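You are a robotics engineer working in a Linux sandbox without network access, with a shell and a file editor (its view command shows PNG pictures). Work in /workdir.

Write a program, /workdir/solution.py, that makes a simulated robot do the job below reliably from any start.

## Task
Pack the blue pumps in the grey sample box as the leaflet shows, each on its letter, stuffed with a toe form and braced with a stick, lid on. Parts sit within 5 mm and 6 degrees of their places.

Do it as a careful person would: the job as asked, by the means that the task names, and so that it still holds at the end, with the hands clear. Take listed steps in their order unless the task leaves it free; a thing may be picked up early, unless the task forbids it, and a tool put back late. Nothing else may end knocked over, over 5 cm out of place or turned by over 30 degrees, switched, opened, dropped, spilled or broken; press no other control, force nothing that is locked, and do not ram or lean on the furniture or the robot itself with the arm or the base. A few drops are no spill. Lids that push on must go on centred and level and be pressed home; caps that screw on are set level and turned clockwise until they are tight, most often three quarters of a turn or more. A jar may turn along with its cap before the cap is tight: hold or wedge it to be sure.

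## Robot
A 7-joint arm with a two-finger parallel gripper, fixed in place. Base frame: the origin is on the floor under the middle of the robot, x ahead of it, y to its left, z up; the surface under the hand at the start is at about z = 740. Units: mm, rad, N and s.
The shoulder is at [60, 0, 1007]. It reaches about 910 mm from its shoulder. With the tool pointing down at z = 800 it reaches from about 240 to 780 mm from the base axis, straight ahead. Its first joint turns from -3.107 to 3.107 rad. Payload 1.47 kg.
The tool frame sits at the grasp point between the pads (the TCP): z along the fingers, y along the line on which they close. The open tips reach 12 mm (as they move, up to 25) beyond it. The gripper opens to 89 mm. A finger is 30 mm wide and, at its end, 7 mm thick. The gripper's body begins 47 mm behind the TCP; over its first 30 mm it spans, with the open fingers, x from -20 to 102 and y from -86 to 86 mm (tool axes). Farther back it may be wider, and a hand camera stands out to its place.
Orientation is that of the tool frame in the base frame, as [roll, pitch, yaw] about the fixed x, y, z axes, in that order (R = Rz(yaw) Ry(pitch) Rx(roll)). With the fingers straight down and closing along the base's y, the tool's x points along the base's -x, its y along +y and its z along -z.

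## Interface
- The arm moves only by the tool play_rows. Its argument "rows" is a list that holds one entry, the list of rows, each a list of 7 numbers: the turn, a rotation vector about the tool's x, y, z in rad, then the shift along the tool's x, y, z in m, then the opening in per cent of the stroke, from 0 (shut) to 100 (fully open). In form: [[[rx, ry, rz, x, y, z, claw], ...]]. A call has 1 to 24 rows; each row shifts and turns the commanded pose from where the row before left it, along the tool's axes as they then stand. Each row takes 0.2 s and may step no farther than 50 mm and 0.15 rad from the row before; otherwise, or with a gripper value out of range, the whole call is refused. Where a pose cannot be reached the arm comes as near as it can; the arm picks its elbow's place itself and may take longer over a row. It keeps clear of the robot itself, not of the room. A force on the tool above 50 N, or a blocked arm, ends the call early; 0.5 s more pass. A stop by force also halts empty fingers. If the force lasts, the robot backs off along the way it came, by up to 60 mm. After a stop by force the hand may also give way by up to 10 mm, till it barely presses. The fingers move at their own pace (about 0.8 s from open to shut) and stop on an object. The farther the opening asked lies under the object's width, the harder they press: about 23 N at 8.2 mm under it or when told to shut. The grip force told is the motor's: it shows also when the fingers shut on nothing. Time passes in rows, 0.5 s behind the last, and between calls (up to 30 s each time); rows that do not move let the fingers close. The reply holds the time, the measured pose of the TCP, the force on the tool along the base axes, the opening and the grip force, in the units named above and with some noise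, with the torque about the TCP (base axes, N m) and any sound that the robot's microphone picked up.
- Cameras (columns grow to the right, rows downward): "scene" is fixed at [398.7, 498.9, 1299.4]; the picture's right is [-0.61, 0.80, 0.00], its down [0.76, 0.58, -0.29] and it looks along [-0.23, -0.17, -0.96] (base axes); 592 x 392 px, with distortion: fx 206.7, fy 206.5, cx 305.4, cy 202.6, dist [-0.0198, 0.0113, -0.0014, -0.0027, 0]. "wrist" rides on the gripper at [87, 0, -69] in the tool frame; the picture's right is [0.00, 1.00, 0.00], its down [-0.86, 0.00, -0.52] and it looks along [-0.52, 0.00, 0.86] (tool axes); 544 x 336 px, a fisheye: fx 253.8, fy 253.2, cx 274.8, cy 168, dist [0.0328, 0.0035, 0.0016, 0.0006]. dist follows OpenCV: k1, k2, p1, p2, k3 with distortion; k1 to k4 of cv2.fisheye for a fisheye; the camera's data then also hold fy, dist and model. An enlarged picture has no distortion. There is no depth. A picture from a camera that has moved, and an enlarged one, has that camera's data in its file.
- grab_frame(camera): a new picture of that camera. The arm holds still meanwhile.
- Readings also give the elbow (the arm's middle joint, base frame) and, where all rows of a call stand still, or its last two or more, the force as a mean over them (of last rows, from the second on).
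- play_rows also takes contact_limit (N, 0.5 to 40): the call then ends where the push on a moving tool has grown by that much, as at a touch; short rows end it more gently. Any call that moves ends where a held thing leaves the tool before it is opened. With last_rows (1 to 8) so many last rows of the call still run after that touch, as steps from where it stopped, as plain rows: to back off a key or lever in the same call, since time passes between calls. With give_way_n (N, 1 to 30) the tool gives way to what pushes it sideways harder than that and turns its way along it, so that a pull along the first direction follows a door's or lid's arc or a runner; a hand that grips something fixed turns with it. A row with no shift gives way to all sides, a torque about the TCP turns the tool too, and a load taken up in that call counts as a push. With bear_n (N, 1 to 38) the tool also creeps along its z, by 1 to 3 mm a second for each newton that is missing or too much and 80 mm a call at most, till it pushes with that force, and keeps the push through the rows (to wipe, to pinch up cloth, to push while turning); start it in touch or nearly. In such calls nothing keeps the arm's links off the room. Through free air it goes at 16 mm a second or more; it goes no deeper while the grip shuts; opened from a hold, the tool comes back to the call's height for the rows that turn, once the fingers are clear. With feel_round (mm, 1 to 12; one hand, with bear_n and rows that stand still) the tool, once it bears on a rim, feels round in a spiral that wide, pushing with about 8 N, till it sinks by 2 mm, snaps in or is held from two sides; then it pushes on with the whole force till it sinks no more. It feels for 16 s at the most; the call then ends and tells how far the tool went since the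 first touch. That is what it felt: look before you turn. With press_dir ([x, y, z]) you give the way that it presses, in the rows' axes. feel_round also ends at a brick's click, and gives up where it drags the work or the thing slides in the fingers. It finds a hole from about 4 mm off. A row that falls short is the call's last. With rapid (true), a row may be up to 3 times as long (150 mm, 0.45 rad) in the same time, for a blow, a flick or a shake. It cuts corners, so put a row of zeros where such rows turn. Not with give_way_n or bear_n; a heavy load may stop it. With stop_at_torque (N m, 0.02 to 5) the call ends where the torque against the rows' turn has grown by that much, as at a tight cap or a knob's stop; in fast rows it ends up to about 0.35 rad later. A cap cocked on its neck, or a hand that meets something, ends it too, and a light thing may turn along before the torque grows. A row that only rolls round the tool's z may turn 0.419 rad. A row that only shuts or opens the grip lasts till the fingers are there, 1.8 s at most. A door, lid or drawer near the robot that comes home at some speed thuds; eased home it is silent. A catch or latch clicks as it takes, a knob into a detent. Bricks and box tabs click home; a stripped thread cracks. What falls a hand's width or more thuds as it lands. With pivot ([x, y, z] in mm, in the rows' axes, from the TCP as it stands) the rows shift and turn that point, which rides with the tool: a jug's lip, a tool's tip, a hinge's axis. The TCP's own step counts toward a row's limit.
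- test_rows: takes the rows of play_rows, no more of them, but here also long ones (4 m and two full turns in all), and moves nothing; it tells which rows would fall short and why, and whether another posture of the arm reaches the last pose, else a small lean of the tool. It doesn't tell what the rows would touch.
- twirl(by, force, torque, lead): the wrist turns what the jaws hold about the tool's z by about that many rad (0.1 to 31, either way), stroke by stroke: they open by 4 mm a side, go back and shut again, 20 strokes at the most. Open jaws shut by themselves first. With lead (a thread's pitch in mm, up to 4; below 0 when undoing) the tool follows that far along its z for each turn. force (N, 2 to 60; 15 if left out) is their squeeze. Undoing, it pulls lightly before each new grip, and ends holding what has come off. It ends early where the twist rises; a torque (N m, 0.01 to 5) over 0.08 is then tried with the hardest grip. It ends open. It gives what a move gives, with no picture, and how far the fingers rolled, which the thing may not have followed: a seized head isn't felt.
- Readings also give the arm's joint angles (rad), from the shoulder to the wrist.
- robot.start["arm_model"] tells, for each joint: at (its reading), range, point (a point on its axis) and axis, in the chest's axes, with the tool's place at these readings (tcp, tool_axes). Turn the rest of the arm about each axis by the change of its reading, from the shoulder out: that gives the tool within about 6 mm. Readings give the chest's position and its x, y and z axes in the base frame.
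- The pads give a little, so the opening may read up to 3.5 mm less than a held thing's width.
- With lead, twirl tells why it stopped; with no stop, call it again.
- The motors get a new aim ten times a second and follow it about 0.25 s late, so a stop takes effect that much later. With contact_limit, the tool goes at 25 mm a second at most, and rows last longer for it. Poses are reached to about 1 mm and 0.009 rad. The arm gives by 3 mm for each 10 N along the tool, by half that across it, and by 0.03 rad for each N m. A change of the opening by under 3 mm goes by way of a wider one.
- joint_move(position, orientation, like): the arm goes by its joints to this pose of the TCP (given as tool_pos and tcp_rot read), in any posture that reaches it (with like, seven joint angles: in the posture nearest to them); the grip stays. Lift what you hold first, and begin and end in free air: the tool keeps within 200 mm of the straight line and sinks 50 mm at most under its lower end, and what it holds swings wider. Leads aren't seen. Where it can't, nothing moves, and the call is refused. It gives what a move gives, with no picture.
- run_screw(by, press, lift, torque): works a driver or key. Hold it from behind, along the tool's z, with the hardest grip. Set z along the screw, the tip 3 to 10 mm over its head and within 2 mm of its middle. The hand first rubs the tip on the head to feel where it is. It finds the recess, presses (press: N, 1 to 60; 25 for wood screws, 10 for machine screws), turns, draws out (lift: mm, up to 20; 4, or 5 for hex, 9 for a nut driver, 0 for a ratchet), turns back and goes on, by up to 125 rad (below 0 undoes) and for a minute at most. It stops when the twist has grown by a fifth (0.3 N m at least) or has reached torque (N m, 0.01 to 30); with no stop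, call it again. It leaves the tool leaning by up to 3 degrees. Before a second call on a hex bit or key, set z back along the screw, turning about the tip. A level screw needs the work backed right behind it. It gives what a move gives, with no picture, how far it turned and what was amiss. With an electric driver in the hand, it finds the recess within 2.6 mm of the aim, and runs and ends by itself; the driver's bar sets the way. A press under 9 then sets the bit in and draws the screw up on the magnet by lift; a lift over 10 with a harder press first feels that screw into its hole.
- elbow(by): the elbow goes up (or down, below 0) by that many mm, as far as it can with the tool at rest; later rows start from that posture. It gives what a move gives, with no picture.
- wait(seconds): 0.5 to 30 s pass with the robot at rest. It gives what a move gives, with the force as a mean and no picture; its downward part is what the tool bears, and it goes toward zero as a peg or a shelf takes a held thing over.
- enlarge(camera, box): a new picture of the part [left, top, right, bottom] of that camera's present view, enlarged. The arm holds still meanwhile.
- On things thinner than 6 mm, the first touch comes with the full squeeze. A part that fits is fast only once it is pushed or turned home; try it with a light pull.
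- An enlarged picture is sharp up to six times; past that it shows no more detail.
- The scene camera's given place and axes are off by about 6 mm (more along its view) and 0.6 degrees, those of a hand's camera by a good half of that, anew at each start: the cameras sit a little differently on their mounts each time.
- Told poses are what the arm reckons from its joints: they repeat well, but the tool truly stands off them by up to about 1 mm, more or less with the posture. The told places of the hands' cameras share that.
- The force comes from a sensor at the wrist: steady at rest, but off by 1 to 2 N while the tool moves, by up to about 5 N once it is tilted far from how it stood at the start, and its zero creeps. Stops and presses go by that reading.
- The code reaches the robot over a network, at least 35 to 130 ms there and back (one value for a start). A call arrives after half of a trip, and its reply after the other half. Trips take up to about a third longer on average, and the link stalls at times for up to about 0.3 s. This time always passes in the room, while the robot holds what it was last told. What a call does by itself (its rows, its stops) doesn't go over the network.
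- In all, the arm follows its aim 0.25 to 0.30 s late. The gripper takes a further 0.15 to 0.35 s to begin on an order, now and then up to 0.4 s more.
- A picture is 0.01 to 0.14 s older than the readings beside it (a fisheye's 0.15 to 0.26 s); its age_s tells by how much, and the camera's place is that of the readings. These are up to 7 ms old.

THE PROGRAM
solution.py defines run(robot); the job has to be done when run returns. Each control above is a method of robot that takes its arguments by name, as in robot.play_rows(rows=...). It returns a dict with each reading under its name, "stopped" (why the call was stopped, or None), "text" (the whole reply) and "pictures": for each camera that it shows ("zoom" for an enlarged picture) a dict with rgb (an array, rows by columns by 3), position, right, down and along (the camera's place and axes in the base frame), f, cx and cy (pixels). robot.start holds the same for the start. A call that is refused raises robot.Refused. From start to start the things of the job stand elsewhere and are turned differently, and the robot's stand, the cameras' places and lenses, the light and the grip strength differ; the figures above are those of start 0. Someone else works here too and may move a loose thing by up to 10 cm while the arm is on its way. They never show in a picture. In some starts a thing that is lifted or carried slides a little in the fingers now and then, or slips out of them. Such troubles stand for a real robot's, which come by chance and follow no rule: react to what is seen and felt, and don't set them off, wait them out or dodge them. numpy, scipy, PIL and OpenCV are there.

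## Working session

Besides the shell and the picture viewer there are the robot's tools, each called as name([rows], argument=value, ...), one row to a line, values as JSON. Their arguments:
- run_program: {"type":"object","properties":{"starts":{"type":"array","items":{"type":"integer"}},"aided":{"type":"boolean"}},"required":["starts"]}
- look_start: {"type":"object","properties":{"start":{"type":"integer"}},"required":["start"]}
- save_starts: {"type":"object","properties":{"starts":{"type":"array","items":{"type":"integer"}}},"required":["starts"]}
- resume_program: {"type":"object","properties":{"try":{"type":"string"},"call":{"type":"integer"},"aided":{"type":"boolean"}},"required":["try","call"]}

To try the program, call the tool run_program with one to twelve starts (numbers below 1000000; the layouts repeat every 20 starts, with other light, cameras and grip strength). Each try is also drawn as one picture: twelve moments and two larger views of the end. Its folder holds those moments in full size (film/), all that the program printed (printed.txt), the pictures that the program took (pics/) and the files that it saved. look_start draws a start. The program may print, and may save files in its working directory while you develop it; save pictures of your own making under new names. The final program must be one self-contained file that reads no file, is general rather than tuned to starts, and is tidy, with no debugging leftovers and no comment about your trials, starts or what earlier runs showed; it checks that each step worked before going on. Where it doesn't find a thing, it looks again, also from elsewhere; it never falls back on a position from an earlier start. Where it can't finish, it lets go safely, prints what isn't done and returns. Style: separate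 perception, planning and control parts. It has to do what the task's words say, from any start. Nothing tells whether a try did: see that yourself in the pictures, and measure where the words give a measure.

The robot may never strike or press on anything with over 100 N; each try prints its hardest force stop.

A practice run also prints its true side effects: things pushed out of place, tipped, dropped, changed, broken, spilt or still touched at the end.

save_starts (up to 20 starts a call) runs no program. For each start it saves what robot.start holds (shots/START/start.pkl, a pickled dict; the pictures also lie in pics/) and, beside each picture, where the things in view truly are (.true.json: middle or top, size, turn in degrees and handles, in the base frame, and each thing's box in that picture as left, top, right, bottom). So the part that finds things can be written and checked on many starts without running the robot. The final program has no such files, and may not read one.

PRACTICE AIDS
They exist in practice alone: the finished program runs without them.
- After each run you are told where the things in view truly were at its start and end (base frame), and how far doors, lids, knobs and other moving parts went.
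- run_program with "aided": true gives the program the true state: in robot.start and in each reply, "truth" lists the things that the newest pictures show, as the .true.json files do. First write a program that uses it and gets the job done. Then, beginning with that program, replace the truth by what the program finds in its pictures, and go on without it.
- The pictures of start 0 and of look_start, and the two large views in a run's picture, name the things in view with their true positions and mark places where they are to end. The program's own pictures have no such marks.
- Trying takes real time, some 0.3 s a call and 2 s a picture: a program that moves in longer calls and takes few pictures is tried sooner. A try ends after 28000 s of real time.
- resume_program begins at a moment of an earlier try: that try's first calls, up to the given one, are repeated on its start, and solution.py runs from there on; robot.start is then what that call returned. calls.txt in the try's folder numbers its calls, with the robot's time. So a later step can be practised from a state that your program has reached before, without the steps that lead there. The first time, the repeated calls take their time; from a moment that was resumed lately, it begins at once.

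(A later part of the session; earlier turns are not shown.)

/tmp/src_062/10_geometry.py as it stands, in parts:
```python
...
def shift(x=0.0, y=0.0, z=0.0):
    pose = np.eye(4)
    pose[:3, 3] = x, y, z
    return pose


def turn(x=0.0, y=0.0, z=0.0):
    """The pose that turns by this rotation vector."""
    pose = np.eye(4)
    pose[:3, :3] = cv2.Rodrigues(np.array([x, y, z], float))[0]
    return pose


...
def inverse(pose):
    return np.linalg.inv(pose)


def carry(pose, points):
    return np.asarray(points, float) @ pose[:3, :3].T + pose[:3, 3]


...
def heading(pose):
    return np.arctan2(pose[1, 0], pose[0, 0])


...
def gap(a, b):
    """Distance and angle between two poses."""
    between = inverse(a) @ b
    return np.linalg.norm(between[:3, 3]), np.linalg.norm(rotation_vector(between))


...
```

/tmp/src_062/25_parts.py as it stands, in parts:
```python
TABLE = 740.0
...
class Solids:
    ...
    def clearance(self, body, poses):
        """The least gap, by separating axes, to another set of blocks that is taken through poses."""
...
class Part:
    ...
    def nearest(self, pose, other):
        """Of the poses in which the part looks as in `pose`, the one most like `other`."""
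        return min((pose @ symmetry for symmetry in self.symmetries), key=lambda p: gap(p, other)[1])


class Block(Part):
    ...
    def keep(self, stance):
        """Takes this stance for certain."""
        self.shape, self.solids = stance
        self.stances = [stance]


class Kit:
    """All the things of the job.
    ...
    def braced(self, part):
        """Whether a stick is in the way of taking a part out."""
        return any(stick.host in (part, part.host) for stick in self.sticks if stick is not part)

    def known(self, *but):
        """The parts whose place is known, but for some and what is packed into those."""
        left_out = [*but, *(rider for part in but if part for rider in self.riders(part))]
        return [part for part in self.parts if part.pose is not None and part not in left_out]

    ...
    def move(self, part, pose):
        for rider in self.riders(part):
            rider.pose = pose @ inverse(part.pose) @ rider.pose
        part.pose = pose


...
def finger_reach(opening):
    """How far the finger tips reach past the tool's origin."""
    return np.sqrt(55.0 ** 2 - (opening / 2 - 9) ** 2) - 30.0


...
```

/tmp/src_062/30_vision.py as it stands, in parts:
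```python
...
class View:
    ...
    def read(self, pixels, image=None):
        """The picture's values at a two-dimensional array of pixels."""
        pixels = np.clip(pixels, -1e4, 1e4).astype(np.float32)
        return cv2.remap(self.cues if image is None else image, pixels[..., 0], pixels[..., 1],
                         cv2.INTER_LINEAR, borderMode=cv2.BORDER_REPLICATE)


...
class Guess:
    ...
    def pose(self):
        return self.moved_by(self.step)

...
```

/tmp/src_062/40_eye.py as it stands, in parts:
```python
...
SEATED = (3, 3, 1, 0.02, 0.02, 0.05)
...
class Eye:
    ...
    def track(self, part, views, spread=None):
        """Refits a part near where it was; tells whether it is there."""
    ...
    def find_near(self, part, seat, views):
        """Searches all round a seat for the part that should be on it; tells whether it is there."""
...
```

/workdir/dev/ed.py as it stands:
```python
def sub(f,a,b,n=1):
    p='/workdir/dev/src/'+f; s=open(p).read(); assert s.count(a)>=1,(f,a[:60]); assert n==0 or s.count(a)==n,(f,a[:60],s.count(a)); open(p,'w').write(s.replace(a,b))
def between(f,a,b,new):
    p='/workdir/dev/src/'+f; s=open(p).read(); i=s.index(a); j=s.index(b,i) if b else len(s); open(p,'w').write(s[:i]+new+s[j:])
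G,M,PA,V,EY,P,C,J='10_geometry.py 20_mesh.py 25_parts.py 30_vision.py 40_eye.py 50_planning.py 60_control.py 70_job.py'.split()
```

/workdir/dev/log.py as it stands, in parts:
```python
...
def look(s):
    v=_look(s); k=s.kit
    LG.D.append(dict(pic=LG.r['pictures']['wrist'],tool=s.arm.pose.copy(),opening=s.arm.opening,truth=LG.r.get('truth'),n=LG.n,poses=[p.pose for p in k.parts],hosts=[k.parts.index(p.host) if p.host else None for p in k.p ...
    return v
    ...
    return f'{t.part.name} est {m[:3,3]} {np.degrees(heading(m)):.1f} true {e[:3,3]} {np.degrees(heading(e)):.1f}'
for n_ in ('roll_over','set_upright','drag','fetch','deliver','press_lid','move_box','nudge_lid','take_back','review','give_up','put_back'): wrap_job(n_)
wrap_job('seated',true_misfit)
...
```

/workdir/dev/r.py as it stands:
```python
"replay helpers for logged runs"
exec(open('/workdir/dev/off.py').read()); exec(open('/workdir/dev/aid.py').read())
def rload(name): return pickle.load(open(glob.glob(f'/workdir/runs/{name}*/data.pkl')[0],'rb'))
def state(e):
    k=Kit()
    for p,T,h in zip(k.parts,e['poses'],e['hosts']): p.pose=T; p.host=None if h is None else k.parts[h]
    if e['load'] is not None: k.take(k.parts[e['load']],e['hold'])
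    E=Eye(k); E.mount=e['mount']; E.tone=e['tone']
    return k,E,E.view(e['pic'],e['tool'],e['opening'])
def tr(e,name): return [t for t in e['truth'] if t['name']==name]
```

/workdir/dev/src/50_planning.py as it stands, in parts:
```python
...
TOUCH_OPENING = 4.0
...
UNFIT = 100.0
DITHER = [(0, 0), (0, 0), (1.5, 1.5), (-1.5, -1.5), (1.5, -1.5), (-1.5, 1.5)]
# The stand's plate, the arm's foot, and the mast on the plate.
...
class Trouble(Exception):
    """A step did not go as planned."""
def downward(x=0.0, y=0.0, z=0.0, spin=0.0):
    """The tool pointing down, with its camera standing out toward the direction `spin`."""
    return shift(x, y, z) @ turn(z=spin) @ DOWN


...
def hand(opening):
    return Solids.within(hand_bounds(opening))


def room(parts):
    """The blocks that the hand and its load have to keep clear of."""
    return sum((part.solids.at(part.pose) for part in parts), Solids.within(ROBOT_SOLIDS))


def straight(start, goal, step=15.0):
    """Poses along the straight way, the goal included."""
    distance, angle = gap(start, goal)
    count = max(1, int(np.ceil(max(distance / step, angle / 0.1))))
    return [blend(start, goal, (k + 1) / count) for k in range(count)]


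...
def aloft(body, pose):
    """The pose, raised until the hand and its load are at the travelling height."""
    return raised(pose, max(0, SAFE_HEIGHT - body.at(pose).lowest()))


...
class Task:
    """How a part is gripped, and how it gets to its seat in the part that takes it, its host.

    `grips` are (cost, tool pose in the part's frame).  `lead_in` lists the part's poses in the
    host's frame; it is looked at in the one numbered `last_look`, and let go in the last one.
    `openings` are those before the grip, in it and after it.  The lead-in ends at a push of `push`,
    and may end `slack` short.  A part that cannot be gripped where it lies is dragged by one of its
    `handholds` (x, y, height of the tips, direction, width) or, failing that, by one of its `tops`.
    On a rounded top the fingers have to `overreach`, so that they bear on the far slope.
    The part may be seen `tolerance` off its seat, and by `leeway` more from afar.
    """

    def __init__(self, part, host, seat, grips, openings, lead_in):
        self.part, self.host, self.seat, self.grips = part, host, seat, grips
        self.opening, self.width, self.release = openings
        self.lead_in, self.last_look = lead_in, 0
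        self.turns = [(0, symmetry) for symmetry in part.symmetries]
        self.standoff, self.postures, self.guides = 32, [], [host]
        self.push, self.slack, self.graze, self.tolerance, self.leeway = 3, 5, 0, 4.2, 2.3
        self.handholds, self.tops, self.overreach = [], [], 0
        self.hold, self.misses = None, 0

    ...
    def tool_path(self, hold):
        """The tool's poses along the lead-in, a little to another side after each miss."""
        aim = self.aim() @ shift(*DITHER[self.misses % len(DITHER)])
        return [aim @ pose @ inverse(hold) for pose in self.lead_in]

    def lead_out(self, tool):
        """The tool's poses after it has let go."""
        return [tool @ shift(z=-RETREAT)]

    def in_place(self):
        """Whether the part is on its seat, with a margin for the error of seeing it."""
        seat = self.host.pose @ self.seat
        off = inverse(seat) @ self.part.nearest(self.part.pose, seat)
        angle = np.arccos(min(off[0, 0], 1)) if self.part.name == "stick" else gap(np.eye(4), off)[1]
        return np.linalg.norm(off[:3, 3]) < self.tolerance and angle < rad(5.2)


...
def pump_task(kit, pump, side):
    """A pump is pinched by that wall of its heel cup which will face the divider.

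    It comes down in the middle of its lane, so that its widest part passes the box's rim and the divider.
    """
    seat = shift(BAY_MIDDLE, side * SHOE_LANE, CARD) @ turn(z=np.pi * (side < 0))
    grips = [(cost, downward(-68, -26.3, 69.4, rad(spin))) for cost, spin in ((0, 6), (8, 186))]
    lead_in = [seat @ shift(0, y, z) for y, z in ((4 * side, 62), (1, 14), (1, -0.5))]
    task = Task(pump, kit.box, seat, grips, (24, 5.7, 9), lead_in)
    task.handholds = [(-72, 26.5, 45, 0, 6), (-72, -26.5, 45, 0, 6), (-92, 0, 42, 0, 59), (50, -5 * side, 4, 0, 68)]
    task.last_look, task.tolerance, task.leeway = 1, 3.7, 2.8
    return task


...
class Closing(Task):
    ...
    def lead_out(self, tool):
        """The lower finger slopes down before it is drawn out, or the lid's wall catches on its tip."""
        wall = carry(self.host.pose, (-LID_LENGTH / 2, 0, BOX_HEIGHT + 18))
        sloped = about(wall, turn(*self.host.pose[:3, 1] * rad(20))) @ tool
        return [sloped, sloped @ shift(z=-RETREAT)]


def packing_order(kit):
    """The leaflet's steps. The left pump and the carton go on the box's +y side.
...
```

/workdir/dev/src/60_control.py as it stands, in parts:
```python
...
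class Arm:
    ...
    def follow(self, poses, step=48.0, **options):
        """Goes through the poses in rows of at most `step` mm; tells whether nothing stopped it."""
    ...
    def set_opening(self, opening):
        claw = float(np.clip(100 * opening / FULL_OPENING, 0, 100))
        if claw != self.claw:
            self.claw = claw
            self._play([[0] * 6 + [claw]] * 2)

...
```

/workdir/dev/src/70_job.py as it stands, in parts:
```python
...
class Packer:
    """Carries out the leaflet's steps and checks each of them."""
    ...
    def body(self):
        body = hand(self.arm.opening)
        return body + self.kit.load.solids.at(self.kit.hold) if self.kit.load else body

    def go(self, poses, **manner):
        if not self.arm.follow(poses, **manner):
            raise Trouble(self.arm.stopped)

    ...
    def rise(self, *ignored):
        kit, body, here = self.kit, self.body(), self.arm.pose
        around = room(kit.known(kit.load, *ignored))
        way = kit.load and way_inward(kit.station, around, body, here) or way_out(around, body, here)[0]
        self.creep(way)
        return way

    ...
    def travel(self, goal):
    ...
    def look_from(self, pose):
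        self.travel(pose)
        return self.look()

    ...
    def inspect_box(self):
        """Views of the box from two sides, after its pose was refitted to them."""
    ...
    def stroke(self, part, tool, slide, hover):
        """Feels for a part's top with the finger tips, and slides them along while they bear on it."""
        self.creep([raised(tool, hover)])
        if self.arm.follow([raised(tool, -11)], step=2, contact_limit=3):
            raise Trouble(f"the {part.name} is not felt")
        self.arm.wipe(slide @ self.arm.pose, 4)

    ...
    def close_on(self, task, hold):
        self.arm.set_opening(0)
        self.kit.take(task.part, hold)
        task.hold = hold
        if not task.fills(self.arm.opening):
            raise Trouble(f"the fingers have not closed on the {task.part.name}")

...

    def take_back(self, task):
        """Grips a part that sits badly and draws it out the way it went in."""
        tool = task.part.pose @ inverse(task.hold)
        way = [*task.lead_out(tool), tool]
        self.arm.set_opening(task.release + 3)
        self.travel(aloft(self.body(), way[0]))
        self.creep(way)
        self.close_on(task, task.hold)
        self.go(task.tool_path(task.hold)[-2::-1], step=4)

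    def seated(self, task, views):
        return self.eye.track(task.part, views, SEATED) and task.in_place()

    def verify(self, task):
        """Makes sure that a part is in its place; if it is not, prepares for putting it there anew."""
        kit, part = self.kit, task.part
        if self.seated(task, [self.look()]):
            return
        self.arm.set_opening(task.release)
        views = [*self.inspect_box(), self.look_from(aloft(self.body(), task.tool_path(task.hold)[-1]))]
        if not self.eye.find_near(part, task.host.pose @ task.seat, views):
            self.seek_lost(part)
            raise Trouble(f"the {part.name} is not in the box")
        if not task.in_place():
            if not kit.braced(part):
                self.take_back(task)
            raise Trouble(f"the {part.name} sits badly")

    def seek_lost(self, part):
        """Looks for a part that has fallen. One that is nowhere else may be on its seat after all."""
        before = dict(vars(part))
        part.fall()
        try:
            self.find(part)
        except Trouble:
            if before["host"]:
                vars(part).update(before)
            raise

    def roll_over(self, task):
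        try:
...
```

View /workdir/dev/v/a.png

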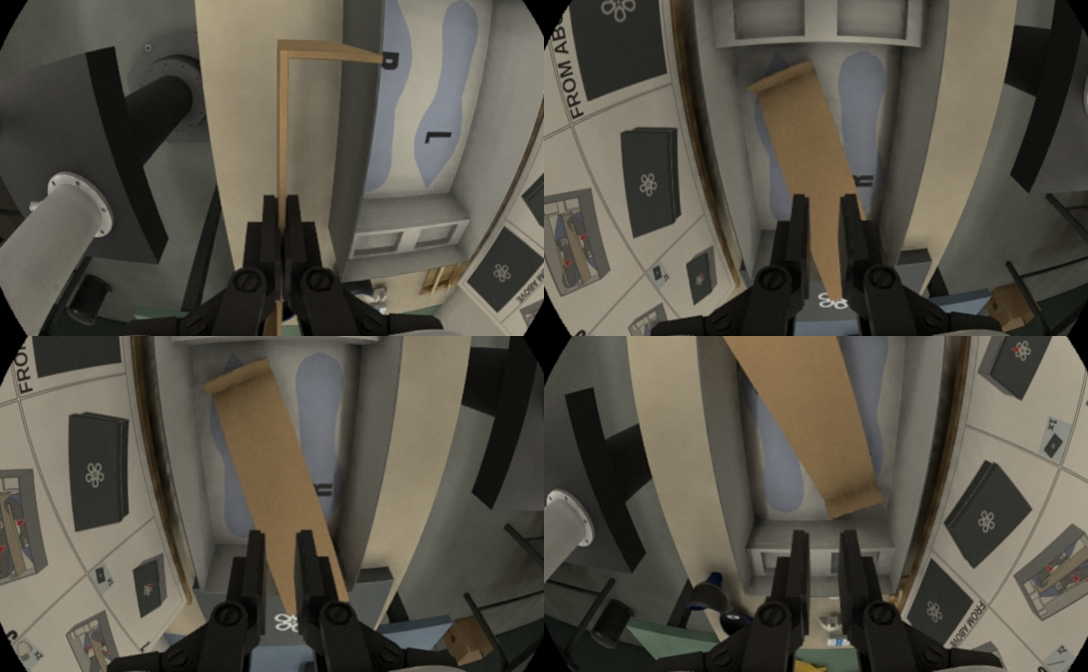

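```bash
cd /workdir; grep -c TAKE_BACK runs/0*/log.txt | grep -v ':0' ; grep -n "def hand_bounds" -B22 -A26 dev/src/25_parts.py; sed -n '/^class Part/,$p' dev/src/25_parts.py
```

```text
runs/039_start98/log.txt:7
runs/049_start124/log.txt:1
runs/066_start203/log.txt:7
314-        """The parts whose place is known, but for some and what is packed into those."""
315-        left_out = [*but, *(rider for part in but if part for rider in self.riders(part))]
316-        return [part for part in self.parts if part.pose is not None and part not in left_out]
317-
318-    def loose(self, *but):
319-        """The parts that lie on the table, but for some."""
320-        return [part for part in self.known(self.station, self.load, *but) if not part.host]
321-
322-    def move(self, part, pose):
323-        for rider in self.riders(part):
324-            rider.pose = pose @ inverse(part.pose) @ rider.pose
325-        part.pose = pose
326-
327-
328-FULL_OPENING = 88.9
329-
330-
331-def finger_reach(opening):
332-    """How far the finger tips reach past the tool's origin."""
333-    return np.sqrt(55.0 ** 2 - (opening / 2 - 9) ** 2) - 30.0
334-
335-
336:def hand_bounds(opening):
337-    """Blocks that hold the fingers, the gripper and last its camera, in the tool's frame."""
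338-    tip, inner = finger_reach(opening), opening / 2
339-    finger = [(-15.5, 15.5, inner, inner + 7, tip - 39, tip)]
340-    for half, thickness, low, high in ((7.5, 14, 11, 41), (12, 19, 41, 46), (14, 26, 46, 52),
341-                                       (16, 33, 52, 59), (19, 44, 59, 64), (19, 52, 64, tip + 77)):
342-        finger.append((-half, half, inner, min(inner + thickness, 86), tip - high, tip - low))
343-    mirrored = [(x0, x1, -y1, -y0, z0, z1) for x0, x1, y0, y1, z0, z1 in finger]
344-    return finger + mirrored + [(-20, 40, -52, 52, -77, -47), (-40, 40, -60, 60, -150, -77),
345-                                (-48, 48, -48, 48, -300, -150), (40, 104, -22, 22, -110, -52)]
346-
347-
348-def fingertip_pieces():
349-    """The ends of the fully open fingers, which serve to find how the camera sits."""
350-    x, z = np.array([(-15.5, -26.8), (-15.5, 10.5), (-13.7, 12.2), (13.7, 12.2), (15.5, 10.5), (15.5, -26.8)]).T
351-    finger = tube([np.c_[x, np.full(6, y), z] for y in (44.9, 51.6)], "hand")
352-    finger += block(-7.4, 7.4, 51.6, 58.6, -34, 1.3, "hand")
353-    return finger + moved(finger, MIRROR)
354-
355-
class Part:
    """A thing of the job: what it looks like, the room that it takes, and where it is.

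    `sag` is how much lower it may come to hang if it slides in the fingers.  `stances` are the
    (shape, solids) that it may have as it lies now.
    """

    def __init__(self, name, pieces, bounds=None, twofold=False, resting=np.eye(4)):
        self.name, self.shape, self.twofold, self.resting = name, Shape(pieces), twofold, resting
        self.solids = Solids.within(np.c_[self.shape.low, self.shape.high] if bounds is None else bounds)
        self.symmetries = [np.eye(4), HALF_TURN] if twofold else [np.eye(4)]
        self.pose = self.host = self.twin = None
        self.legible, self.sag, self.fallen = np.ones(6), SAG, False
        self.stances = [(self.shape, self.solids)]

    def fall(self):
        """Supposes that it has dropped on the table from where it was."""
        self.host, self.fallen = None, True
        self.pose = shift(*self.pose[:2, 3], TABLE) @ turn(z=heading(self.pose)) @ self.resting

    def nearest(self, pose, other):
        """Of the poses in which the part looks as in `pose`, the one most like `other`."""
        return min((pose @ symmetry for symmetry in self.symmetries), key=lambda p: gap(p, other)[1])


class Block(Part):
    """A small thing with print on its top, which may come to lie on any face when it falls."""

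    def __init__(self, name, body, marks=()):
        super().__init__(name, [*body, *marks], twofold=True)
        # Its distance is hard to see, and it only ever slides along the fingers.
        self.legible = np.array([0.03, 1, 1, 1, 0.4, 1])
        self.upright, self.tipped = self.stances[0], []
        size = self.shape.high - self.shape.low
        for rotation in np.eye(4), turn(x=np.pi / 2), turn(x=np.pi / 2) @ turn(z=np.pi / 2):
            height = np.abs(rotation[2, :3]) @ size
            shape = Shape(moved(body, shift(z=height / 2) @ rotation @ shift(*-self.shape.middle)))
            self.tipped.append((shape, Solids.within(np.c_[shape.low, shape.high])))

    def fall(self):
        super().fall()
        self.stances = self.tipped

    def lies_flat(self):
        return self.shape is self.tipped[0][0]

    def keep(self, stance):
        """Takes this stance for certain."""
        self.shape, self.solids = stance
        self.stances = [stance]


class Kit:
    """All the things of the job.

    `load` is the one in the hand, `hold` its pose there, and `first_hold` that pose as it was gripped.
    """

    def __init__(self):
        x0, x1, y0, y1, z0, z1 = SHELF
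        self.station = Part("table", station_pieces(), [
            (0, TABLE_DEPTH, -TABLE_SIDE, TABLE_SIDE, -40, 0), (TABLE_DEPTH - 3, 600, -900, 900, 0, 900),
            (x0 - 3, x1, y0 - 3, y1 + 3, z0 - 3, z1 + 3),
            (-160, TABLE_DEPTH, TABLE_SIDE + 10, 900, -40, 5), (-160, TABLE_DEPTH, -900, -TABLE_SIDE - 10, -40, 5)])
        self.station.solids += Solids.within([-6, 200, -216, 216, 0, 327]).at(LEAFLET)
        self.box = Part("box", box_pieces(), box_solids())
        self.divider = Part("divider", blocks(DIVIDER_SOLIDS, "kraft", "cut"), DIVIDER_SOLIDS, True)
        mirrored = [(x0, x1, -y1, -y0, z0, z1) for x0, x1, y0, y1, z0, z1 in PUMP_SOLIDS]
        self.pumps = [Part("left pump", pump_pieces(), PUMP_SOLIDS),
                      Part("right pump", moved(pump_pieces(), MIRROR), mirrored)]
        self.forms = [Part("toe form", form_pieces(), FORM_SOLIDS) for _ in range(2)]
        self.rest = Part("stick rest", blocks(REST_SOLIDS, "wood"), REST_SOLIDS, True)
        self.sticks = [Part("stick", stick_pieces(), twofold=True, resting=shift(z=3.5)) for _ in range(2)]
        self.carton = Block("carton", block(-25.6, 25.6, -14.7, 14.7, 0.2, 23.8, "red"))
        self.sachet = Block("sachet", *sachet_pieces())
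        self.lid = Part("lid", block(-LID_LENGTH / 2, LID_LENGTH / 2, -LID_WIDTH / 2, LID_WIDTH / 2,
                                     0, LID_HEIGHT, "charcoal", "slate"), twofold=True)
        # Of the lid in the hand, the camera sees only one end, which does not tell how it points.
        self.lid.legible = np.array([0.1, 1, 0.15, 0.03, 0.005, 0.3])
        # A stick is held off its middle, so it may swing round until it hangs straight down.
        self.sticks[0].sag = self.sticks[1].sag = 0.75 * STICK_LENGTH
        for one, other in (self.pumps, self.forms, self.sticks):
            one.twin, other.twin = other, one
        self.parts = [self.station, self.box, self.lid, self.divider, *self.pumps, self.rest,
                      *self.sticks, self.carton, self.sachet, *self.forms]
        self.load = self.hold = self.first_hold = None

    def take(self, part, hold):
        self.load, self.hold, self.first_hold, part.host = part, hold, hold, None

    def put(self, host, pose):
        self.move(self.load, pose)
        self.load.host, self.load = host, None

    def riders(self, part):
        """The parts that were packed into this one."""
        packed = [other for other in self.parts if other.host is part]
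        return packed + [inner for other in packed for inner in self.riders(other)]

    def braced(self, part):
        """Whether a stick is in the way of taking a part out."""
        return any(stick.host in (part, part.host) for stick in self.sticks if stick is not part)

    def known(self, *but):
        """The parts whose place is known, but for some and what is packed into those."""
        left_out = [*but, *(rider for part in but if part for rider in self.riders(part))]
        return [part for part in self.parts if part.pose is not None and part not in left_out]

    def loose(self, *but):
        """The parts that lie on the table, but for some."""
        return [part for part in self.known(self.station, self.load, *but) if not part.host]

    def move(self, part, pose):
        for rider in self.riders(part):
            rider.pose = pose @ inverse(part.pose) @ rider.pose
        part.pose = pose


FULL_OPENING = 88.9


def finger_reach(opening):
    """How far the finger tips reach past the tool's origin."""
    return np.sqrt(55.0 ** 2 - (opening / 2 - 9) ** 2) - 30.0


def hand_bounds(opening):
    """Blocks that hold the fingers, the gripper and last its camera, in the tool's frame."""
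    tip, inner = finger_reach(opening), opening / 2
    finger = [(-15.5, 15.5, inner, inner + 7, tip - 39, tip)]
    for half, thickness, low, high in ((7.5, 14, 11, 41), (12, 19, 41, 46), (14, 26, 46, 52),
                                       (16, 33, 52, 59), (19, 44, 59, 64), (19, 52, 64, tip + 77)):
        finger.append((-half, half, inner, min(inner + thickness, 86), tip - high, tip - low))
    mirrored = [(x0, x1, -y1, -y0, z0, z1) for x0, x1, y0, y1, z0, z1 in finger]
    return finger + mirrored + [(-20, 40, -52, 52, -77, -47), (-40, 40, -60, 60, -150, -77),
                                (-48, 48, -48, 48, -300, -150), (40, 104, -22, 22, -110, -52)]


def fingertip_pieces():
    """The ends of the fully open fingers, which serve to find how the camera sits."""
    x, z = np.array([(-15.5, -26.8), (-15.5, 10.5), (-13.7, 12.2), (13.7, 12.2), (15.5, 10.5), (15.5, -26.8)]).T
    finger = tube([np.c_[x, np.full(6, y), z] for y in (44.9, 51.6)], "hand")
    finger += block(-7.4, 7.4, 51.6, 58.6, -34, 1.3, "hand")
    return finger + moved(finger, MIRROR)
```

```bash
cd /workdir; cat dev/src/40_eye.py
```

```text
# ======================================================================================
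# Perception: where the things are
# ======================================================================================

CONVINCING = 0.33
SEATED = (3, 3, 1, 0.02, 0.02, 0.05)


def lying(shape, spread):
    """The spread of a guess that may slide and turn on what it lies on."""
    return spread, spread, 0, 0, 0, min(0.15, 1.3 * spread / shape.radius)


class Eye:
    """Keeps the poses of the kit's things up to date from wrist-camera pictures."""

    def __init__(self, kit):
        self.kit, self.mount, self.tone = kit, None, 1.0

    def view(self, picture, tool, opening):
        """A picture made ready for use. The first one has to show the open fingers."""
        if self.mount is None:
            first = View(picture, np.zeros(6), tool, opening, 150 / np.median(picture["rgb"]))
            self.mount = seat_camera([first])
            self.tone = white_balance([first], [(FINGERTIPS, tool)], "hand")
        return View(picture, self.mount, tool, opening, self.tone)

    def scene(self, *but):
        return [(part.shape, part.pose) for part in self.kit.known(*but)]

    def under_lid(self):
        """Whether the lid is in the hand, and casts its shadow on what the camera sees."""
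        return self.kit.load is self.kit.lid

    def find_table(self, views):
        """Searches round the robot for a table that faces it; tells whether it was found."""
        station, chart = self.kit.station, Chart(views, shift(*SHOULDER[:2], TABLE), (1600, 1600), 14)
        spots = chart.search(*table_swatch(), 4, table_worth=1)
        spots = [spot for spot in spots if carry(inverse(spot), SHOULDER)[0] < 0]
        spots += [spot @ shift(depth) for spot in spots[:1] for depth in (-135, -90, -45, 45, 90)]
        guesses = [fit(views, Guess(station.shape, spot, lying(station.shape, 15)), []) for spot in spots]
        for guess in sorted(guesses, key=lambda guess: guess.merit):
            if guess.merit > CONVINCING:
                station.pose = guess.pose
        return station.pose is not None

    def balance(self, views):
        self.tone = white_balance(views, self.scene(), "table")
        for view in views:
            view.retone(self.tone)

    def calibrate(self, views):
        """Refits the camera's seat together with all that the views show with open fingers."""
        parts = self.kit.known()
        guesses = [Guess(part.shape, part.pose, lying(part.shape, 5)) for part in parts]
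        fingers = Guess(FINGERTIPS, np.eye(4), np.zeros(6), rides=True)
        self.mount = settle(views, [*guesses, fingers], [], (4, 2.5, 1.5, 1, 1), self.mount)
        for part, guess in zip(parts, guesses):
            part.pose = guess.pose

    def _laden(self, part):
        """The shape of a part together with what is packed into it."""
        cargo = [moved(rider.shape.pieces, inverse(part.pose) @ rider.pose) for rider in self.kit.riders(part)]
        return Shape(sum(cargo, part.shape.pieces)) if cargo else part.shape

    def _likely_places(self, part, views, nearby):
        """Poses that are worth a fit, and others for the case that none of those convinces."""
        kit = self.kit
        cell = np.clip(part.shape.radius / 22, 3, 7)
        pattern = swatch([(self._laden(part), part.resting)], cell)

        def best_on(middle, size, count):
            chart = Chart(views, middle, size, cell, self.scene(part))
            return [spot @ part.resting for spot in chart.search(*pattern, count, part.twofold)]

        if nearby:
            places = best_on(shift(*part.pose[:2, 3], TABLE), np.full(2, 240 + 2 * part.shape.radius), 12)
        else:
            places = best_on(kit.station.pose @ shift(TABLE_DEPTH / 2), (TABLE_DEPTH + 20, 2 * TABLE_SIDE + 20), 12)
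        likely, others = places[:4], places[4:]
        if part in kit.sticks and kit.rest.pose is not None:
            likely += [kit.rest.pose @ notch for notch in NOTCHES]
        if part.fallen and part is not kit.lid:
            landings = best_on(raised(kit.lid.pose, LID_HEIGHT), (LID_LENGTH, LID_WIDTH), 2)
            landings += best_on(kit.box.pose @ shift(POCKET_X, 0, POCKET_TOP), (50, BOX_WIDTH), 2)
            likely += [spot for spot in landings if gap(spot, part.pose)[0] < 250]
        return likely, others

    def _best_fit(self, part, views, starts, best):
        """The best (merit, pose), of the one given and of fits from these poses with what is packed into the part."""
        shape, others, twin = self._laden(part), self.scene(part), part.twin and part.twin.pose
        for start in starts:
            guess = fit(views, Guess(shape, start, lying(shape, 6), shaded=self.under_lid()), others)
            enough_shows = min(1, 3 * guess.seen / part.shape.radius)
            merit = guess.merit + 0.04 if start is part.pose else guess.merit * enough_shows
            if merit > best[0] and (twin is None or gap(guess.pose, twin)[0] > 20):
                best = merit, guess.pose
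        return best

    def _search(self, part, views, nearby):
        likely, others = self._likely_places(part, views, nearby)
        merit, pose = self._best_fit(part, views, [part.pose] * (part.pose is not None) + likely, (0, likely[0]))
        if merit < CONVINCING + 0.17:
            lengthwise = [pose @ shift(share * part.shape.radius) for share in (-0.2, 0.2)]
            merit, pose = self._best_fit(part, views, others + lengthwise, (merit, pose))
        return merit, pose

    def locate(self, part, views, nearby=False):
        """Searches the table, or the part's surroundings, for it; tells whether it was found."""
        finds = []
        for stance in part.stances:
            part.shape, part.solids = stance
            finds.append((*self._search(part, views, nearby), stance))
        merit, pose, (part.shape, part.solids) = max(finds, key=lambda find: find[0])
        leap = nearby and part is not self.kit.box and gap(pose, part.pose)[0] > 20
        if merit <= CONVINCING + 0.12 * leap:
            return False
        if part in self.kit.sticks and abs(pose[2, 3] - TABLE - NOTCHES[0][2, 3]) > 2:
            pose = between_ends(views, pose, self.scene(part))
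        if part.pose is not None:
            pose = part.nearest(pose, part.pose)
            pose = blend(part.pose, pose, 0.6) if gap(pose, part.pose)[0] < 3 else pose
        self.kit.move(part, pose)
        return True

    def shows_print(self, part, views):
        """Whether the colour varies across the middle of a block's top."""
        x, y = np.meshgrid(np.linspace(-0.7, 0.7, 29), np.linspace(-0.35, 0.35, 9))
        points = carry(part.pose, np.dstack([x, y, np.ones_like(x)]) * part.shape.high)
        redness = [view.read(view.project(points), view.tints)[..., 1] for view in views]
        return all(np.ptp(np.percentile(values, (8, 92))) > 0.15 for values in redness)

    def tell_pumps_apart(self, views):
        """Swaps the places of the two pumps if their outlines fit better that way."""
        left, right = self.kit.pumps
        others = self.scene(left, right)
        (left_here, left_there), (right_there, right_here) = (
            [fit(views, Guess(pump.shape, place.pose, lying(pump.shape, 6)), others) for place in (left, right)]
            for pump in (left, right))
        if left_there.merit + right_there.merit > left_here.merit + right_here.merit:
            left.pose, right.pose = left_there.pose, right_there.pose

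    def track(self, part, views, spread=None):
        """Refits a part near where it was; tells whether it is there."""
        spread = lying(part.shape, 1.5) if spread is None else spread
        guess = fit(views, Guess(part.shape, part.pose, spread), self.scene(part) + [
            (rider.shape, rider.pose) for rider in self.kit.riders(part)])
        if guess.merit > CONVINCING:
            self.kit.move(part, guess.pose)
        return guess.merit > CONVINCING

    def find_near(self, part, seat, views):
        """Searches all round a seat for the part that should be on it; tells whether it is there."""
        others = self.scene(part) + [(rider.shape, rider.pose) for rider in self.kit.riders(part)]
        close, wide = (max((fit(views, Guess(part.shape, start, spread), others) for start in (seat, part.pose)),
                           key=lambda guess: guess.merit) for spread in (SEATED, (7, 7, 5, 0.08, 0.08, 0.1)))
        best = wide if wide.merit > close.merit + 0.06 else close
        if best.merit > CONVINCING:
            self.kit.move(part, best.pose)
        return best.merit > CONVINCING

    def still_there(self, part, view):
        """Whether a view, which need not be good for measuring, shows a part where it was."""
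        shape = SHADED_BOX if self.under_lid() else part.shape
        guess = fit([view], Guess(shape, part.pose, lying(part.shape, 3), shaded=self.under_lid()), self.scene(part))
        distance, angle = gap(guess.pose, part.pose)
        within = 8 if part in (self.kit.box, self.kit.lid) else 4.5
        return guess.merit > CONVINCING and distance < within and angle < rad(5)

    def find_lid_on_box(self, view):
        """Finds the lid down on the box or riding on its rim; tells whether it is there at all."""
        box, lid = self.kit.box, self.kit.lid
        sink = LID_HEIGHT - CARD
        seats = [shift(z=BOX_HEIGHT - sink * share) @ turn(x=x * sink / BOX_WIDTH, y=y * sink / BOX_LENGTH)
                 for x, y in itertools.product((0, 1, -1), repeat=2) for share in [1 - (abs(x) + abs(y)) / 2]]
        seats.append(shift(z=BOX_HEIGHT))
        chart = Chart([view], shift(*box.pose[:2, 3], TABLE), (620, 620), 7)
        spot = lid.nearest(chart.search(*swatch([(lid.shape, seats[0])], 7), 1, True)[0], box.pose)
        best = max((fit([view], Guess(lid.shape, place @ seat, (7, 7, 3, 0.03, 0.02, 0.04)), [])
                    for place in (box.pose, spot) for seat in seats), key=lambda guess: guess.merit)
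        found = best.merit > CONVINCING and best.pose[2, 3] > TABLE + BOX_HEIGHT - sink - 12
        if found:
            if np.linalg.norm((best.pose - box.pose)[:2, 3]) > 25:
                self.kit.move(box, shift(*best.pose[:2, 3], TABLE) @ turn(z=heading(best.pose)))
            lid.pose = best.pose
        return found

    def missed(self, view, parts):
        """Those of the parts that the view should show well, and does not."""
        gone = []
        for part in parts:
            guess = Guess(part.shape, part.pose, lying(part.shape, 2))
            settle([view], [guess], [item for item in self.scene() if item[1] is not part.pose], (2.5,))
            if guess.seen > 45 and guess.support < 0.25:
                gone.append(part)
        return gone

    def refit_load(self, view):
        """Finds how the load sits in the fingers now; tells whether it is seen there."""
        kit, load, others = self.kit, self.kit.load, self.scene(self.kit.load)

        def guess(hold, spread):
            return Guess(load.shape, hold, load.legible * spread, shift(z=12), rides=True)

        firm = guess(kit.first_hold, (min(0.7, load.shape.radius / 180), 0.6, 3, 0.03, 0.04, 0.03))
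        settle([view], [firm], others, (2.5, 1.4, 0.9))
        sunk = [shift(z=depth) @ kit.first_hold for depth in np.arange(9, load.shape.high[2] / 3.7, 9)]
        slid = max((fit([view], guess(hold, (5, 1, 7, 0.06, 0.25, 0.06)), others) for hold in [kit.hold, *sunk]),
                   key=lambda option: option.merit)
        best = slid if slid.merit > firm.merit + 0.12 else firm
        if best.merit > CONVINCING:
            kit.hold = best.pose
            kit.move(load, view.tool @ kit.hold)
        return best.merit > CONVINCING
```

```bash
cd /workdir; export OMP_NUM_THREADS=1 OPENBLAS_NUM_THREADS=1; grep -n "PUMP_SOLIDS =" -A5 dev/src/25_parts.py; grep -n "FORM_SOLIDS =" -A3 dev/src/25_parts.py;  grep -n "DIVIDER_SOLIDS =" -A3 dev/src/25_parts.py; grep -n "def box_solids" -A16 dev/src/25_parts.py; grep -n "^BOX_\|^SHOE_LANE\|^BAY\|^POCKET\|^CARD" dev/src/25_parts.py; cat > /tmp/a.py <<'E'
exec(open('dev/r.py').read())
k=Kit(); k.station.pose=shift(300,0,TABLE); k.box.pose=shift(520,0,TABLE)@turn(z=-np.pi/2)
done=set()
for t in packing_order(k)[:-1]:
    if t in done: continue
    done.add(t)
    t.hold=inverse(t.grips[0][1]); t.part.pose=t.host.pose@t.seat; t.part.host=t.host
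    tool=t.tool_path(t.hold)[-1]; around=room(k.known(t.part,k.station)); own=room([t.part])
    print(t.part.name, 'rel',t.release,'open',t.opening)
    for o in np.linspace(t.release,t.opening,4):
        row=[]
        for y in (-4,-2,0,2,4):
            T=tool@shift(y=y); way=straight(t.lead_out(T)[0],T,5)
            row.append(f'{around.clearance(hand(o),way):5.1f}/{own.clearance(hand(o),way):4.1f}')
        print(f'   {o:5.1f}',*row)
E
python3 /tmp/a.py
```

```text
67:PUMP_SOLIDS = [(-121, -45, -26, 26, 0, 41), (-124, -104, -26, 26, 41, 82), (-104, -55, 23.5, 29.5, 41, 72),
68-               (-104, -55, -29.5, -23.5, 41, 72), (-45, 10, -24, 21, 8, 30), (10, 80, -40, 30, 0, 36),
69-               (80, 122, -18, 14, 0, 23)]
70-
71-
72-def arch(count, fullness):
107:FORM_SOLIDS = [(-30, -10, -9, 9, 12, 30), (-11, 12, -24, 24, 0, 24), (12, 22, -21, 21, 0, 19), (22, 31, -15, 15, 0, 11)]
108-
109-
110-def form_pieces():
45:DIVIDER_SOLIDS = [(-129.5, 129.5, -1.3, 1.3, 0, 70), (126.9, 129.5, -27.7, -1.3, 0, 70),
46-                  (-129.5, -126.9, 1.3, 27.7, 0, 70)]
47-
48-# The left pump, toe toward +x.  Sole: x, left edge, right edge, height.
35:def box_solids():
36-    x, y = BOX_LENGTH / 2, BOX_WIDTH / 2
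37-    return [(-x, x, y - CARD, y, 0, BOX_HEIGHT), (-x, x, -y, CARD - y, 0, BOX_HEIGHT),
38-            (x - CARD, x, -y, y, 0, BOX_HEIGHT), (-x, CARD - x, -y, y, 0, BOX_HEIGHT),
39-            (BAY_END, x, -y, y, 0, POCKET_TOP), (-x, x, -y, y, 0, CARD)]
40-
41-
42-# The box as it looks with the lid's shadow in it.
43-SHADED_BOX = Shape(tube([centred(BOX_LENGTH, BOX_WIDTH, z) for z in (0, BOX_HEIGHT)], "slate", "hand"))
44-
45-DIVIDER_SOLIDS = [(-129.5, 129.5, -1.3, 1.3, 0, 70), (126.9, 129.5, -27.7, -1.3, 0, 70),
46-                  (-129.5, -126.9, 1.3, 27.7, 0, 70)]
47-
48-# The left pump, toe toward +x.  Sole: x, left edge, right edge, height.
49-SOLE = np.array([
50-    (-116, 7.5, 7.3, 42), (-111, 18.2, 17.9, 41.7), (-100, 23.3, 24, 42.1), (-85, 27, 25.1, 41.8),
51-    (-70, 24.7, 24.9, 40.6), (-55, 22.4, 21.7, 37.8), (-42, 20.8, 21.3, 33.5), (-26, 19.4, 21.6, 27.2),
7:BOX_LENGTH, BOX_WIDTH, BOX_HEIGHT, CARD = 316.0, 184.0, 94.0, 2.0
8:BAY_MIDDLE, BAY_END, SHOE_LANE = -23.0, 110.0, 45.5
9:POCKET_X, POCKET_Y, POCKET_TOP, POCKET_FLOOR = 133.0, 42.0, 61.0, 51.0
divider rel 14 open 17
    14.0  27.0/ 1.7  29.0/ 3.7  31.0/ 5.7  29.0/ 3.7  27.0/ 1.7
    15.0  26.5/ 2.2  28.5/ 4.2  30.5/ 6.2  28.5/ 4.2  26.5/ 2.2
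    16.0  26.0/ 2.7  28.0/ 4.7  30.0/ 6.7  28.0/ 4.7  26.0/ 2.7
    17.0  25.5/ 3.2  27.5/ 5.2  29.5/ 7.2  27.5/ 5.2  25.5/ 3.2
left pump rel 9 open 24
     9.0   3.7/-5.0   1.7/-3.0  -0.3/-1.0  -2.3/-0.9  -4.3/-2.9
    14.0   1.2/-2.5  -0.8/-0.5  -2.8/ 1.5  -4.8/ 1.6  -6.7/-0.4
    19.0  -1.3/-0.0  -3.3/ 2.0  -5.3/ 2.9  -7.2/ 2.9  -8.9/ 2.0
    24.0  -3.8/ 2.5  -5.8/ 3.0  -7.7/ 3.0  -8.4/ 3.0  -6.4/ 3.0
right pump rel 9 open 24
     9.0   3.7/-5.0   1.7/-3.0  -0.3/-1.0  -2.3/-0.9  -4.3/-2.9
    14.0   1.2/-2.5  -0.8/-0.5  -2.8/ 1.5  -4.8/ 1.6  -6.7/-0.4
    19.0  -1.3/-0.0  -3.3/ 2.0  -5.3/ 2.9  -7.2/ 2.9  -8.9/ 2.0
    24.0  -3.8/ 2.5  -5.8/ 3.0  -7.7/ 3.0  -8.4/ 3.0  -6.4/ 3.0
toe form rel 23 open 29
    23.0  -5.7/-1.9  -5.6/ 0.1  -5.4/ 1.1  -5.2/-0.0  -5.0/-2.0
    25.0  -5.8/-0.9  -5.6/ 0.9  -5.4/ 1.1  -5.3/ 1.0  -5.1/-1.0
    27.0  -5.8/ 0.1  -5.6/ 0.9  -5.4/ 1.1  -5.3/ 1.2  -5.1/-0.0
    29.0  -5.8/ 0.8  -5.6/ 0.9  -5.4/ 1.1  -5.3/ 1.2  -5.1/ 1.0
toe form rel 23 open 29
    23.0  -7.0/-2.2  -6.7/-0.2  -6.4/ 0.6  -6.1/-0.4  -5.9/-2.4
    25.0  -7.1/-1.2  -6.8/ 0.6  -6.5/ 0.6  -6.2/ 0.6  -6.0/-1.4
    27.0  -7.1/-0.2  -6.9/ 0.6  -6.6/ 0.6  -6.3/ 0.6  -6.0/-0.4
    29.0  -7.2/ 0.6  -6.9/ 0.6  -6.6/ 0.6  -6.3/ 0.6  -6.1/ 0.6
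stick rel 13 open 20
    13.0  -5.2/-1.6  -5.5/ 0.4  -5.9/ 2.4  -6.2/ 0.4  -6.5/-1.6
    15.3  -5.4/-0.4  -5.8/ 1.6  -6.1/ 3.6  -6.4/ 1.6  -6.8/-0.4
    17.7  -5.6/ 0.8  -6.0/ 2.8  -6.3/ 4.8  -6.7/ 2.8  -7.0/ 0.8
    20.0  -5.8/ 1.9  -6.2/ 3.9  -6.5/ 5.9  -6.9/ 3.9  -6.8/ 1.9
stick rel 13 open 20
    13.0  -5.2/-1.6  -5.5/ 0.4  -5.9/ 2.4  -6.2/ 0.4  -6.5/-1.6
    15.3  -5.4/-0.4  -5.8/ 1.6  -6.1/ 3.6  -6.4/ 1.6  -6.8/-0.4
    17.7  -5.6/ 0.8  -6.0/ 2.8  -6.3/ 4.8  -6.7/ 2.8  -7.0/ 0.8
    20.0  -5.8/ 1.9  -6.2/ 3.9  -6.5/ 5.9  -6.9/ 3.9  -7.2/ 1.9
carton rel 57.2 open 65.2
    57.2   3.5/-1.0   3.5/ 1.0   3.5/ 3.0   3.4/ 1.0   1.4/-1.0
    59.9   4.1/ 0.3   4.1/ 2.3   4.1/ 4.3   2.1/ 2.3   0.1/ 0.3
    62.5   4.6/ 1.7   4.6/ 3.7   2.7/ 5.7   0.7/ 3.7  -1.3/ 1.7
    65.2   5.3/ 3.0   3.4/ 5.0   1.4/ 7.0  -0.6/ 5.0  -2.6/ 3.0
sachet rel 56.0 open 64.0
    56.0   2.0/-1.0   3.0/ 1.0   3.0/ 3.0   3.0/ 1.0   3.0/-1.0
    58.7   0.7/ 0.3   2.7/ 2.3   3.5/ 4.3   3.5/ 2.3   3.5/ 0.3
    61.3  -0.7/ 1.7   1.3/ 3.7   3.3/ 5.7   4.1/ 3.7   4.1/ 1.7
    64.0  -2.0/ 3.0  -0.0/ 5.0   2.0/ 7.0   4.0/ 5.0   4.7/ 3.0
```

```bash
cd /workdir; python3 - <<'E'
exec(open('dev/ed.py').read())
sub(P,'DITHER = [(0, 0), (0, 0), (1.5, 1.5), (-1.5, -1.5), (1.5, -1.5), (-1.5, 1.5)]','DITHER = {2: (1.5, 1.5), 5: (-1.5, -1.5), 6: (1.5, -1.5), 7: (-1.5, 1.5)}')
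sub(P,'''        """The tool's poses along the lead-in, a little to another side after each miss."""
        aim = self.aim() @ shift(*DITHER[self.misses % len(DITHER)])
        return [aim @ pose @ inverse(hold) for pose in self.lead_in]
''','''        """The tool's poses along the lead-in, which comes in a little from another side after misses."""
        aside = shift(*DITHER.get(self.misses, ()))
        return [self.aim() @ pose @ inverse(hold) for pose in [*aside @ self.lead_in[:-1], self.lead_in[-1]]]
''')
sub(P,'''    The part may be seen `tolerance` off its seat, and by `leeway` more from afar.
''','''    The part may be seen `tolerance` off its seat, and by `leeway` more from afar.  One that is farther
    off is gripped anew or, if it has a `tread`, slid home under the finger tips bearing there.
''')
sub(P,'self.handholds, self.tops, self.overreach = [], [], 0','self.handholds, self.tops, self.overreach, self.tread = [], [], 0, None')
sub(P,'''    def in_place(self):
        """Whether the part is on its seat, with a margin for the error of seeing it."""
        seat = self.host.pose @ self.seat
        off = inverse(seat) @ self.part.nearest(self.part.pose, seat)
''','''    def misfit(self):
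        """The part's pose in the frame of its seat."""
        seat = self.host.pose @ self.seat
        return inverse(seat) @ self.part.nearest(self.part.pose, seat)

    def in_place(self):
        """Whether the part is on its seat, with a margin for the error of seeing it."""
        off = self.misfit()
''')
sub(P,'task.last_look, task.tolerance, task.leeway = 1, 3.7, 2.8','task.last_look, task.tolerance, task.leeway, task.tread = 1, 3.7, 2.8, (-80, 0, 41.5)')
between(J,'    def take_back(self, task):','    def seek_lost(self, part):','''    def take_back(self, task):
        """Grips a part that sits badly as it was let go, and draws it out the way it went in."""
        seat = task.host.pose @ task.seat
        tool = seat @ task.misfit() @ inverse(seat) @ task.tool_path(task.hold)[-1]
        way = [*task.lead_out(tool), tool]
        self.arm.set_opening(task.release + 3)
        self.travel(aloft(self.body(), way[0]))
        if not self.arm.follow(way, step=4, contact_limit=5) and gap(self.arm.pose, tool)[0] > 4:
            raise Trouble(f"the {task.part.name} cannot be reached")
        self.close_on(task, task.hold)
        self.go(task.tool_path(task.hold)[-2::-1], step=4)

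    def slide_home(self, task):
        seat = task.host.pose @ task.seat
        tread = carry(task.part.pose, task.tread)
        tool = shift(*tread) @ downward(0, 0, finger_reach(TOUCH_OPENING), heading(task.tool_path(task.hold)[-1]))
        self.arm.set_opening(TOUCH_OPENING)
        self.travel(aloft(self.body(), tool))
        self.stroke(task.part, tool, shift(*(carry(seat, task.tread) - tread)[:2]), 8)
        self.kit.move(task.part, seat)
        self.rise()

    def seated(self, task, views):
        return self.eye.track(task.part, views, SEATED) and task.in_place()

    def verify(self, task):
        """Makes sure that a part is in its place; if it is not, sets about putting it right."""
        kit, part = self.kit, task.part
        if self.seated(task, [self.look()]):
            return
        self.arm.set_opening(task.release)
        views = [*self.inspect_box(), self.look_from(aloft(self.body(), task.tool_path(task.hold)[-1]))]
        if task.host is not kit.box:
            self.eye.track(task.host, views)
        if not self.eye.find_near(part, task.host.pose @ task.seat, views):
            self.seek_lost(part)
            raise Trouble(f"the {part.name} is not in the box")
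        if task.in_place():
            return
        # What is still a little off after it was put right may just be hard to see.
        task.tolerance += 0.7
        if not kit.braced(part):
            (self.slide_home if task.tread else self.take_back)(task)
        raise Trouble(f"the {part.name} sits badly")

''')
E
grep -n "^def shift" -A4 dev/src/10_geometry.py; sed -i "s/'nudge_lid','take_back'/'nudge_lid','slide_home','take_back'/" dev/log.py
cat > /tmp/H.py <<'E'
# force one misplacement per part: aim off at first delivery
OFF={'left pump':(5,0),'right pump':(-5,2),'toe form':(-6,0),'divider':(0,6),'stick':None,'carton':None,'sachet':None}
_dl=Packer.deliver; DONE=set(); _ip=Task.in_place
def dl(s,t):
    if t in DONE or t.part.name not in OFF: return _dl(s,t)
    DONE.add(t); o=OFF[t.part.name]; keep=t.lead_in
    if o: t.lead_in=keep[:-1]+[shift(*o)@keep[-1]]
    else: t.bad=2
    try: _dl(s,t)
    finally: t.lead_in=keep
def ip(t):
    if getattr(t,'bad',0): t.bad-=1; return False
    return _ip(t)
Packer.deliver=dl; Task.in_place=ip
STOP_AFTER_REVIEW=1
_rv=Packer.review
def rv(s,t): _rv(s,t); raise SystemError('stop')
Packer.review=rv
E
dev/b.sh dev/log.py /tmp/H.py
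```

```text
23:def shift(x=0.0, y=0.0, z=0.0):
24-    pose = np.eye(4)
25-    pose[:3, 3] = x, y, z
26-    return pose
27-
2493 solution.py
```

run_program(starts=[206,212], aided=true)

```text
start 206: the program ran to its end; ended at 1120 s after 521 calls; force stops 0; side effects: none; picture: runs/067_start206/film.png
truly, at the start (base frame, mm): sample box middle [520.0, 37.0, 787.0], turned -82.0 degrees; sample box lid middle [501.0, 325.0, 756.0], turned -2.0 degrees; box divider middle [360.0, 0.0, 775.0], turned -90.0 degrees; left blue pump middle [473.0, -296.0, 781.0], turned 179.0 degrees; pulp toe form middle [576.0, -248.0, 755.0], turned 173.0 degrees; shoe stick middle [676.0, -305.0, 759.0], turned 163.0 degrees; right blue pump middle [367.0, -306.0, 781.0], turned -176.0 degrees; pulp toe form middle [576.0, -365.0, 755.0], turned 175.0 degrees; shoe stick middle [717.0, -317.0, 759.0], turned 163.0 degrees; drying sachet middle [566.0, -434.0, 748.0], turned -94.0 degrees; heel tip carton middle [716.0, 249.0, 752.0], turned -165.0 degrees; stick rest middle [696.0, -311.0, 750.0], turned -107.0 degrees; flannel middle [456.0, -593.0, 757.0], its own corners [[350.0, -578.0, 742.0], [440.0, -631.0, 742.0], [558.0, -621.0, 741.0], [480.0, -529.0, 741.0]], 23% lying open; leaflet middle [722.0, 0.0, 963.0], turned -90.0 degrees
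truly, at the end (base frame, mm): sample box middle [520.0, 38.0, 787.0], turned -82.0 degrees; sample box lid middle [442.0, 341.0, 756.0], turned -2.0 degrees; box divider middle [519.0, 61.0, 777.0], turned 98.0 degrees; left blue pump middle [559.0, 62.0, 783.0], turned -172.0 degrees; pulp toe form middle [460.0, 112.0, 763.0], turned 7.0 degrees; shoe stick middle [555.0, 98.0, 781.0], turned -169.0 degrees; right blue pump middle [468.0, 58.0, 783.0], turned 9.0 degrees; pulp toe form middle [569.0, 12.0, 763.0], turned -169.0 degrees; shoe stick middle [473.0, 24.0, 780.0], turned 11.0 degrees; drying sachet middle [496.0, -98.0, 800.0], turned 98.0 degrees; heel tip carton middle [581.0, -88.0, 804.0], turned 97.0 degrees; leaflet middle [722.0, 0.0, 963.0], turned -90.0 degrees; stick rest middle [696.0, -311.0, 750.0], turned -107.0 degrees
truly, parts that move: pink shoebox right inner wall turns from 90 (shut) to 0 (open) degrees: 0 at the start, 0 to 0 on the way, 0 at the end

start 212: the program ran to its end; ended at 1125 s after 538 calls; force stops 0; side effects: none; picture: runs/067_start212/film.png
truly, at the start (base frame, mm): sample box middle [370.0, 357.0, 787.0], turned -41.0 degrees; sample box lid middle [126.0, 592.0, 756.0], turned 48.0 degrees; box divider middle [247.0, 264.0, 775.0], turned -46.0 degrees; left blue pump middle [553.0, 109.0, 781.0], turned -135.0 degrees; pulp toe form middle [572.0, 232.0, 755.0], turned -134.0 degrees; shoe stick middle [716.0, 201.0, 759.0], turned -128.0 degrees; right blue pump middle [478.0, 37.0, 781.0], turned -134.0 degrees; pulp toe form middle [632.0, 156.0, 755.0], turned -143.0 degrees; shoe stick middle [742.0, 235.0, 759.0], turned -128.0 degrees; drying sachet middle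 [694.0, 99.0, 748.0], turned -46.0 degrees; heel tip carton middle [332.0, 695.0, 752.0], turned -147.0 degrees; stick rest middle [729.0, 218.0, 750.0], turned -38.0 degrees; flannel middle [742.0, -97.0, 757.0], its own corners [[656.0, -161.0, 742.0], [757.0, -135.0, 742.0], [834.0, -45.0, 741.0], [714.0, -35.0, 741.0]], 23% lying open; leaflet middle [510.0, 510.0, 963.0], turned -45.0 degrees
truly, at the end (base frame, mm): sample box middle [370.0, 357.0, 787.0], turned -41.0 degrees; sample box lid middle [49.0, 548.0, 756.0], turned 48.0 degrees; box divider middle [353.0, 373.0, 777.0], turned -41.0 degrees; left blue pump middle [384.0, 401.0, 783.0], turned -131.0 degrees; pulp toe form middle [423.0, 371.0, 763.0], turned -131.0 degrees; shoe stick middle [358.0, 425.0, 783.0], turned -129.0 degrees; right blue pump middle [318.0, 339.0, 783.0], turned 48.0 degrees; pulp toe form middle [277.0, 376.0, 763.0], turned 49.0 degrees; shoe stick middle [345.0, 316.0, 780.0], turned -137.0 degrees; drying sachet middle [441.0, 240.0, 800.0], turned -43.0 degrees; heel tip carton middle [497.0, 302.0, 804.0], turned -41.0 degrees; leaflet middle [510.0, 510.0, 963.0], turned -45.0 degrees; stick rest middle [730.0, 219.0, 750.0], turned -37.0 degrees
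```

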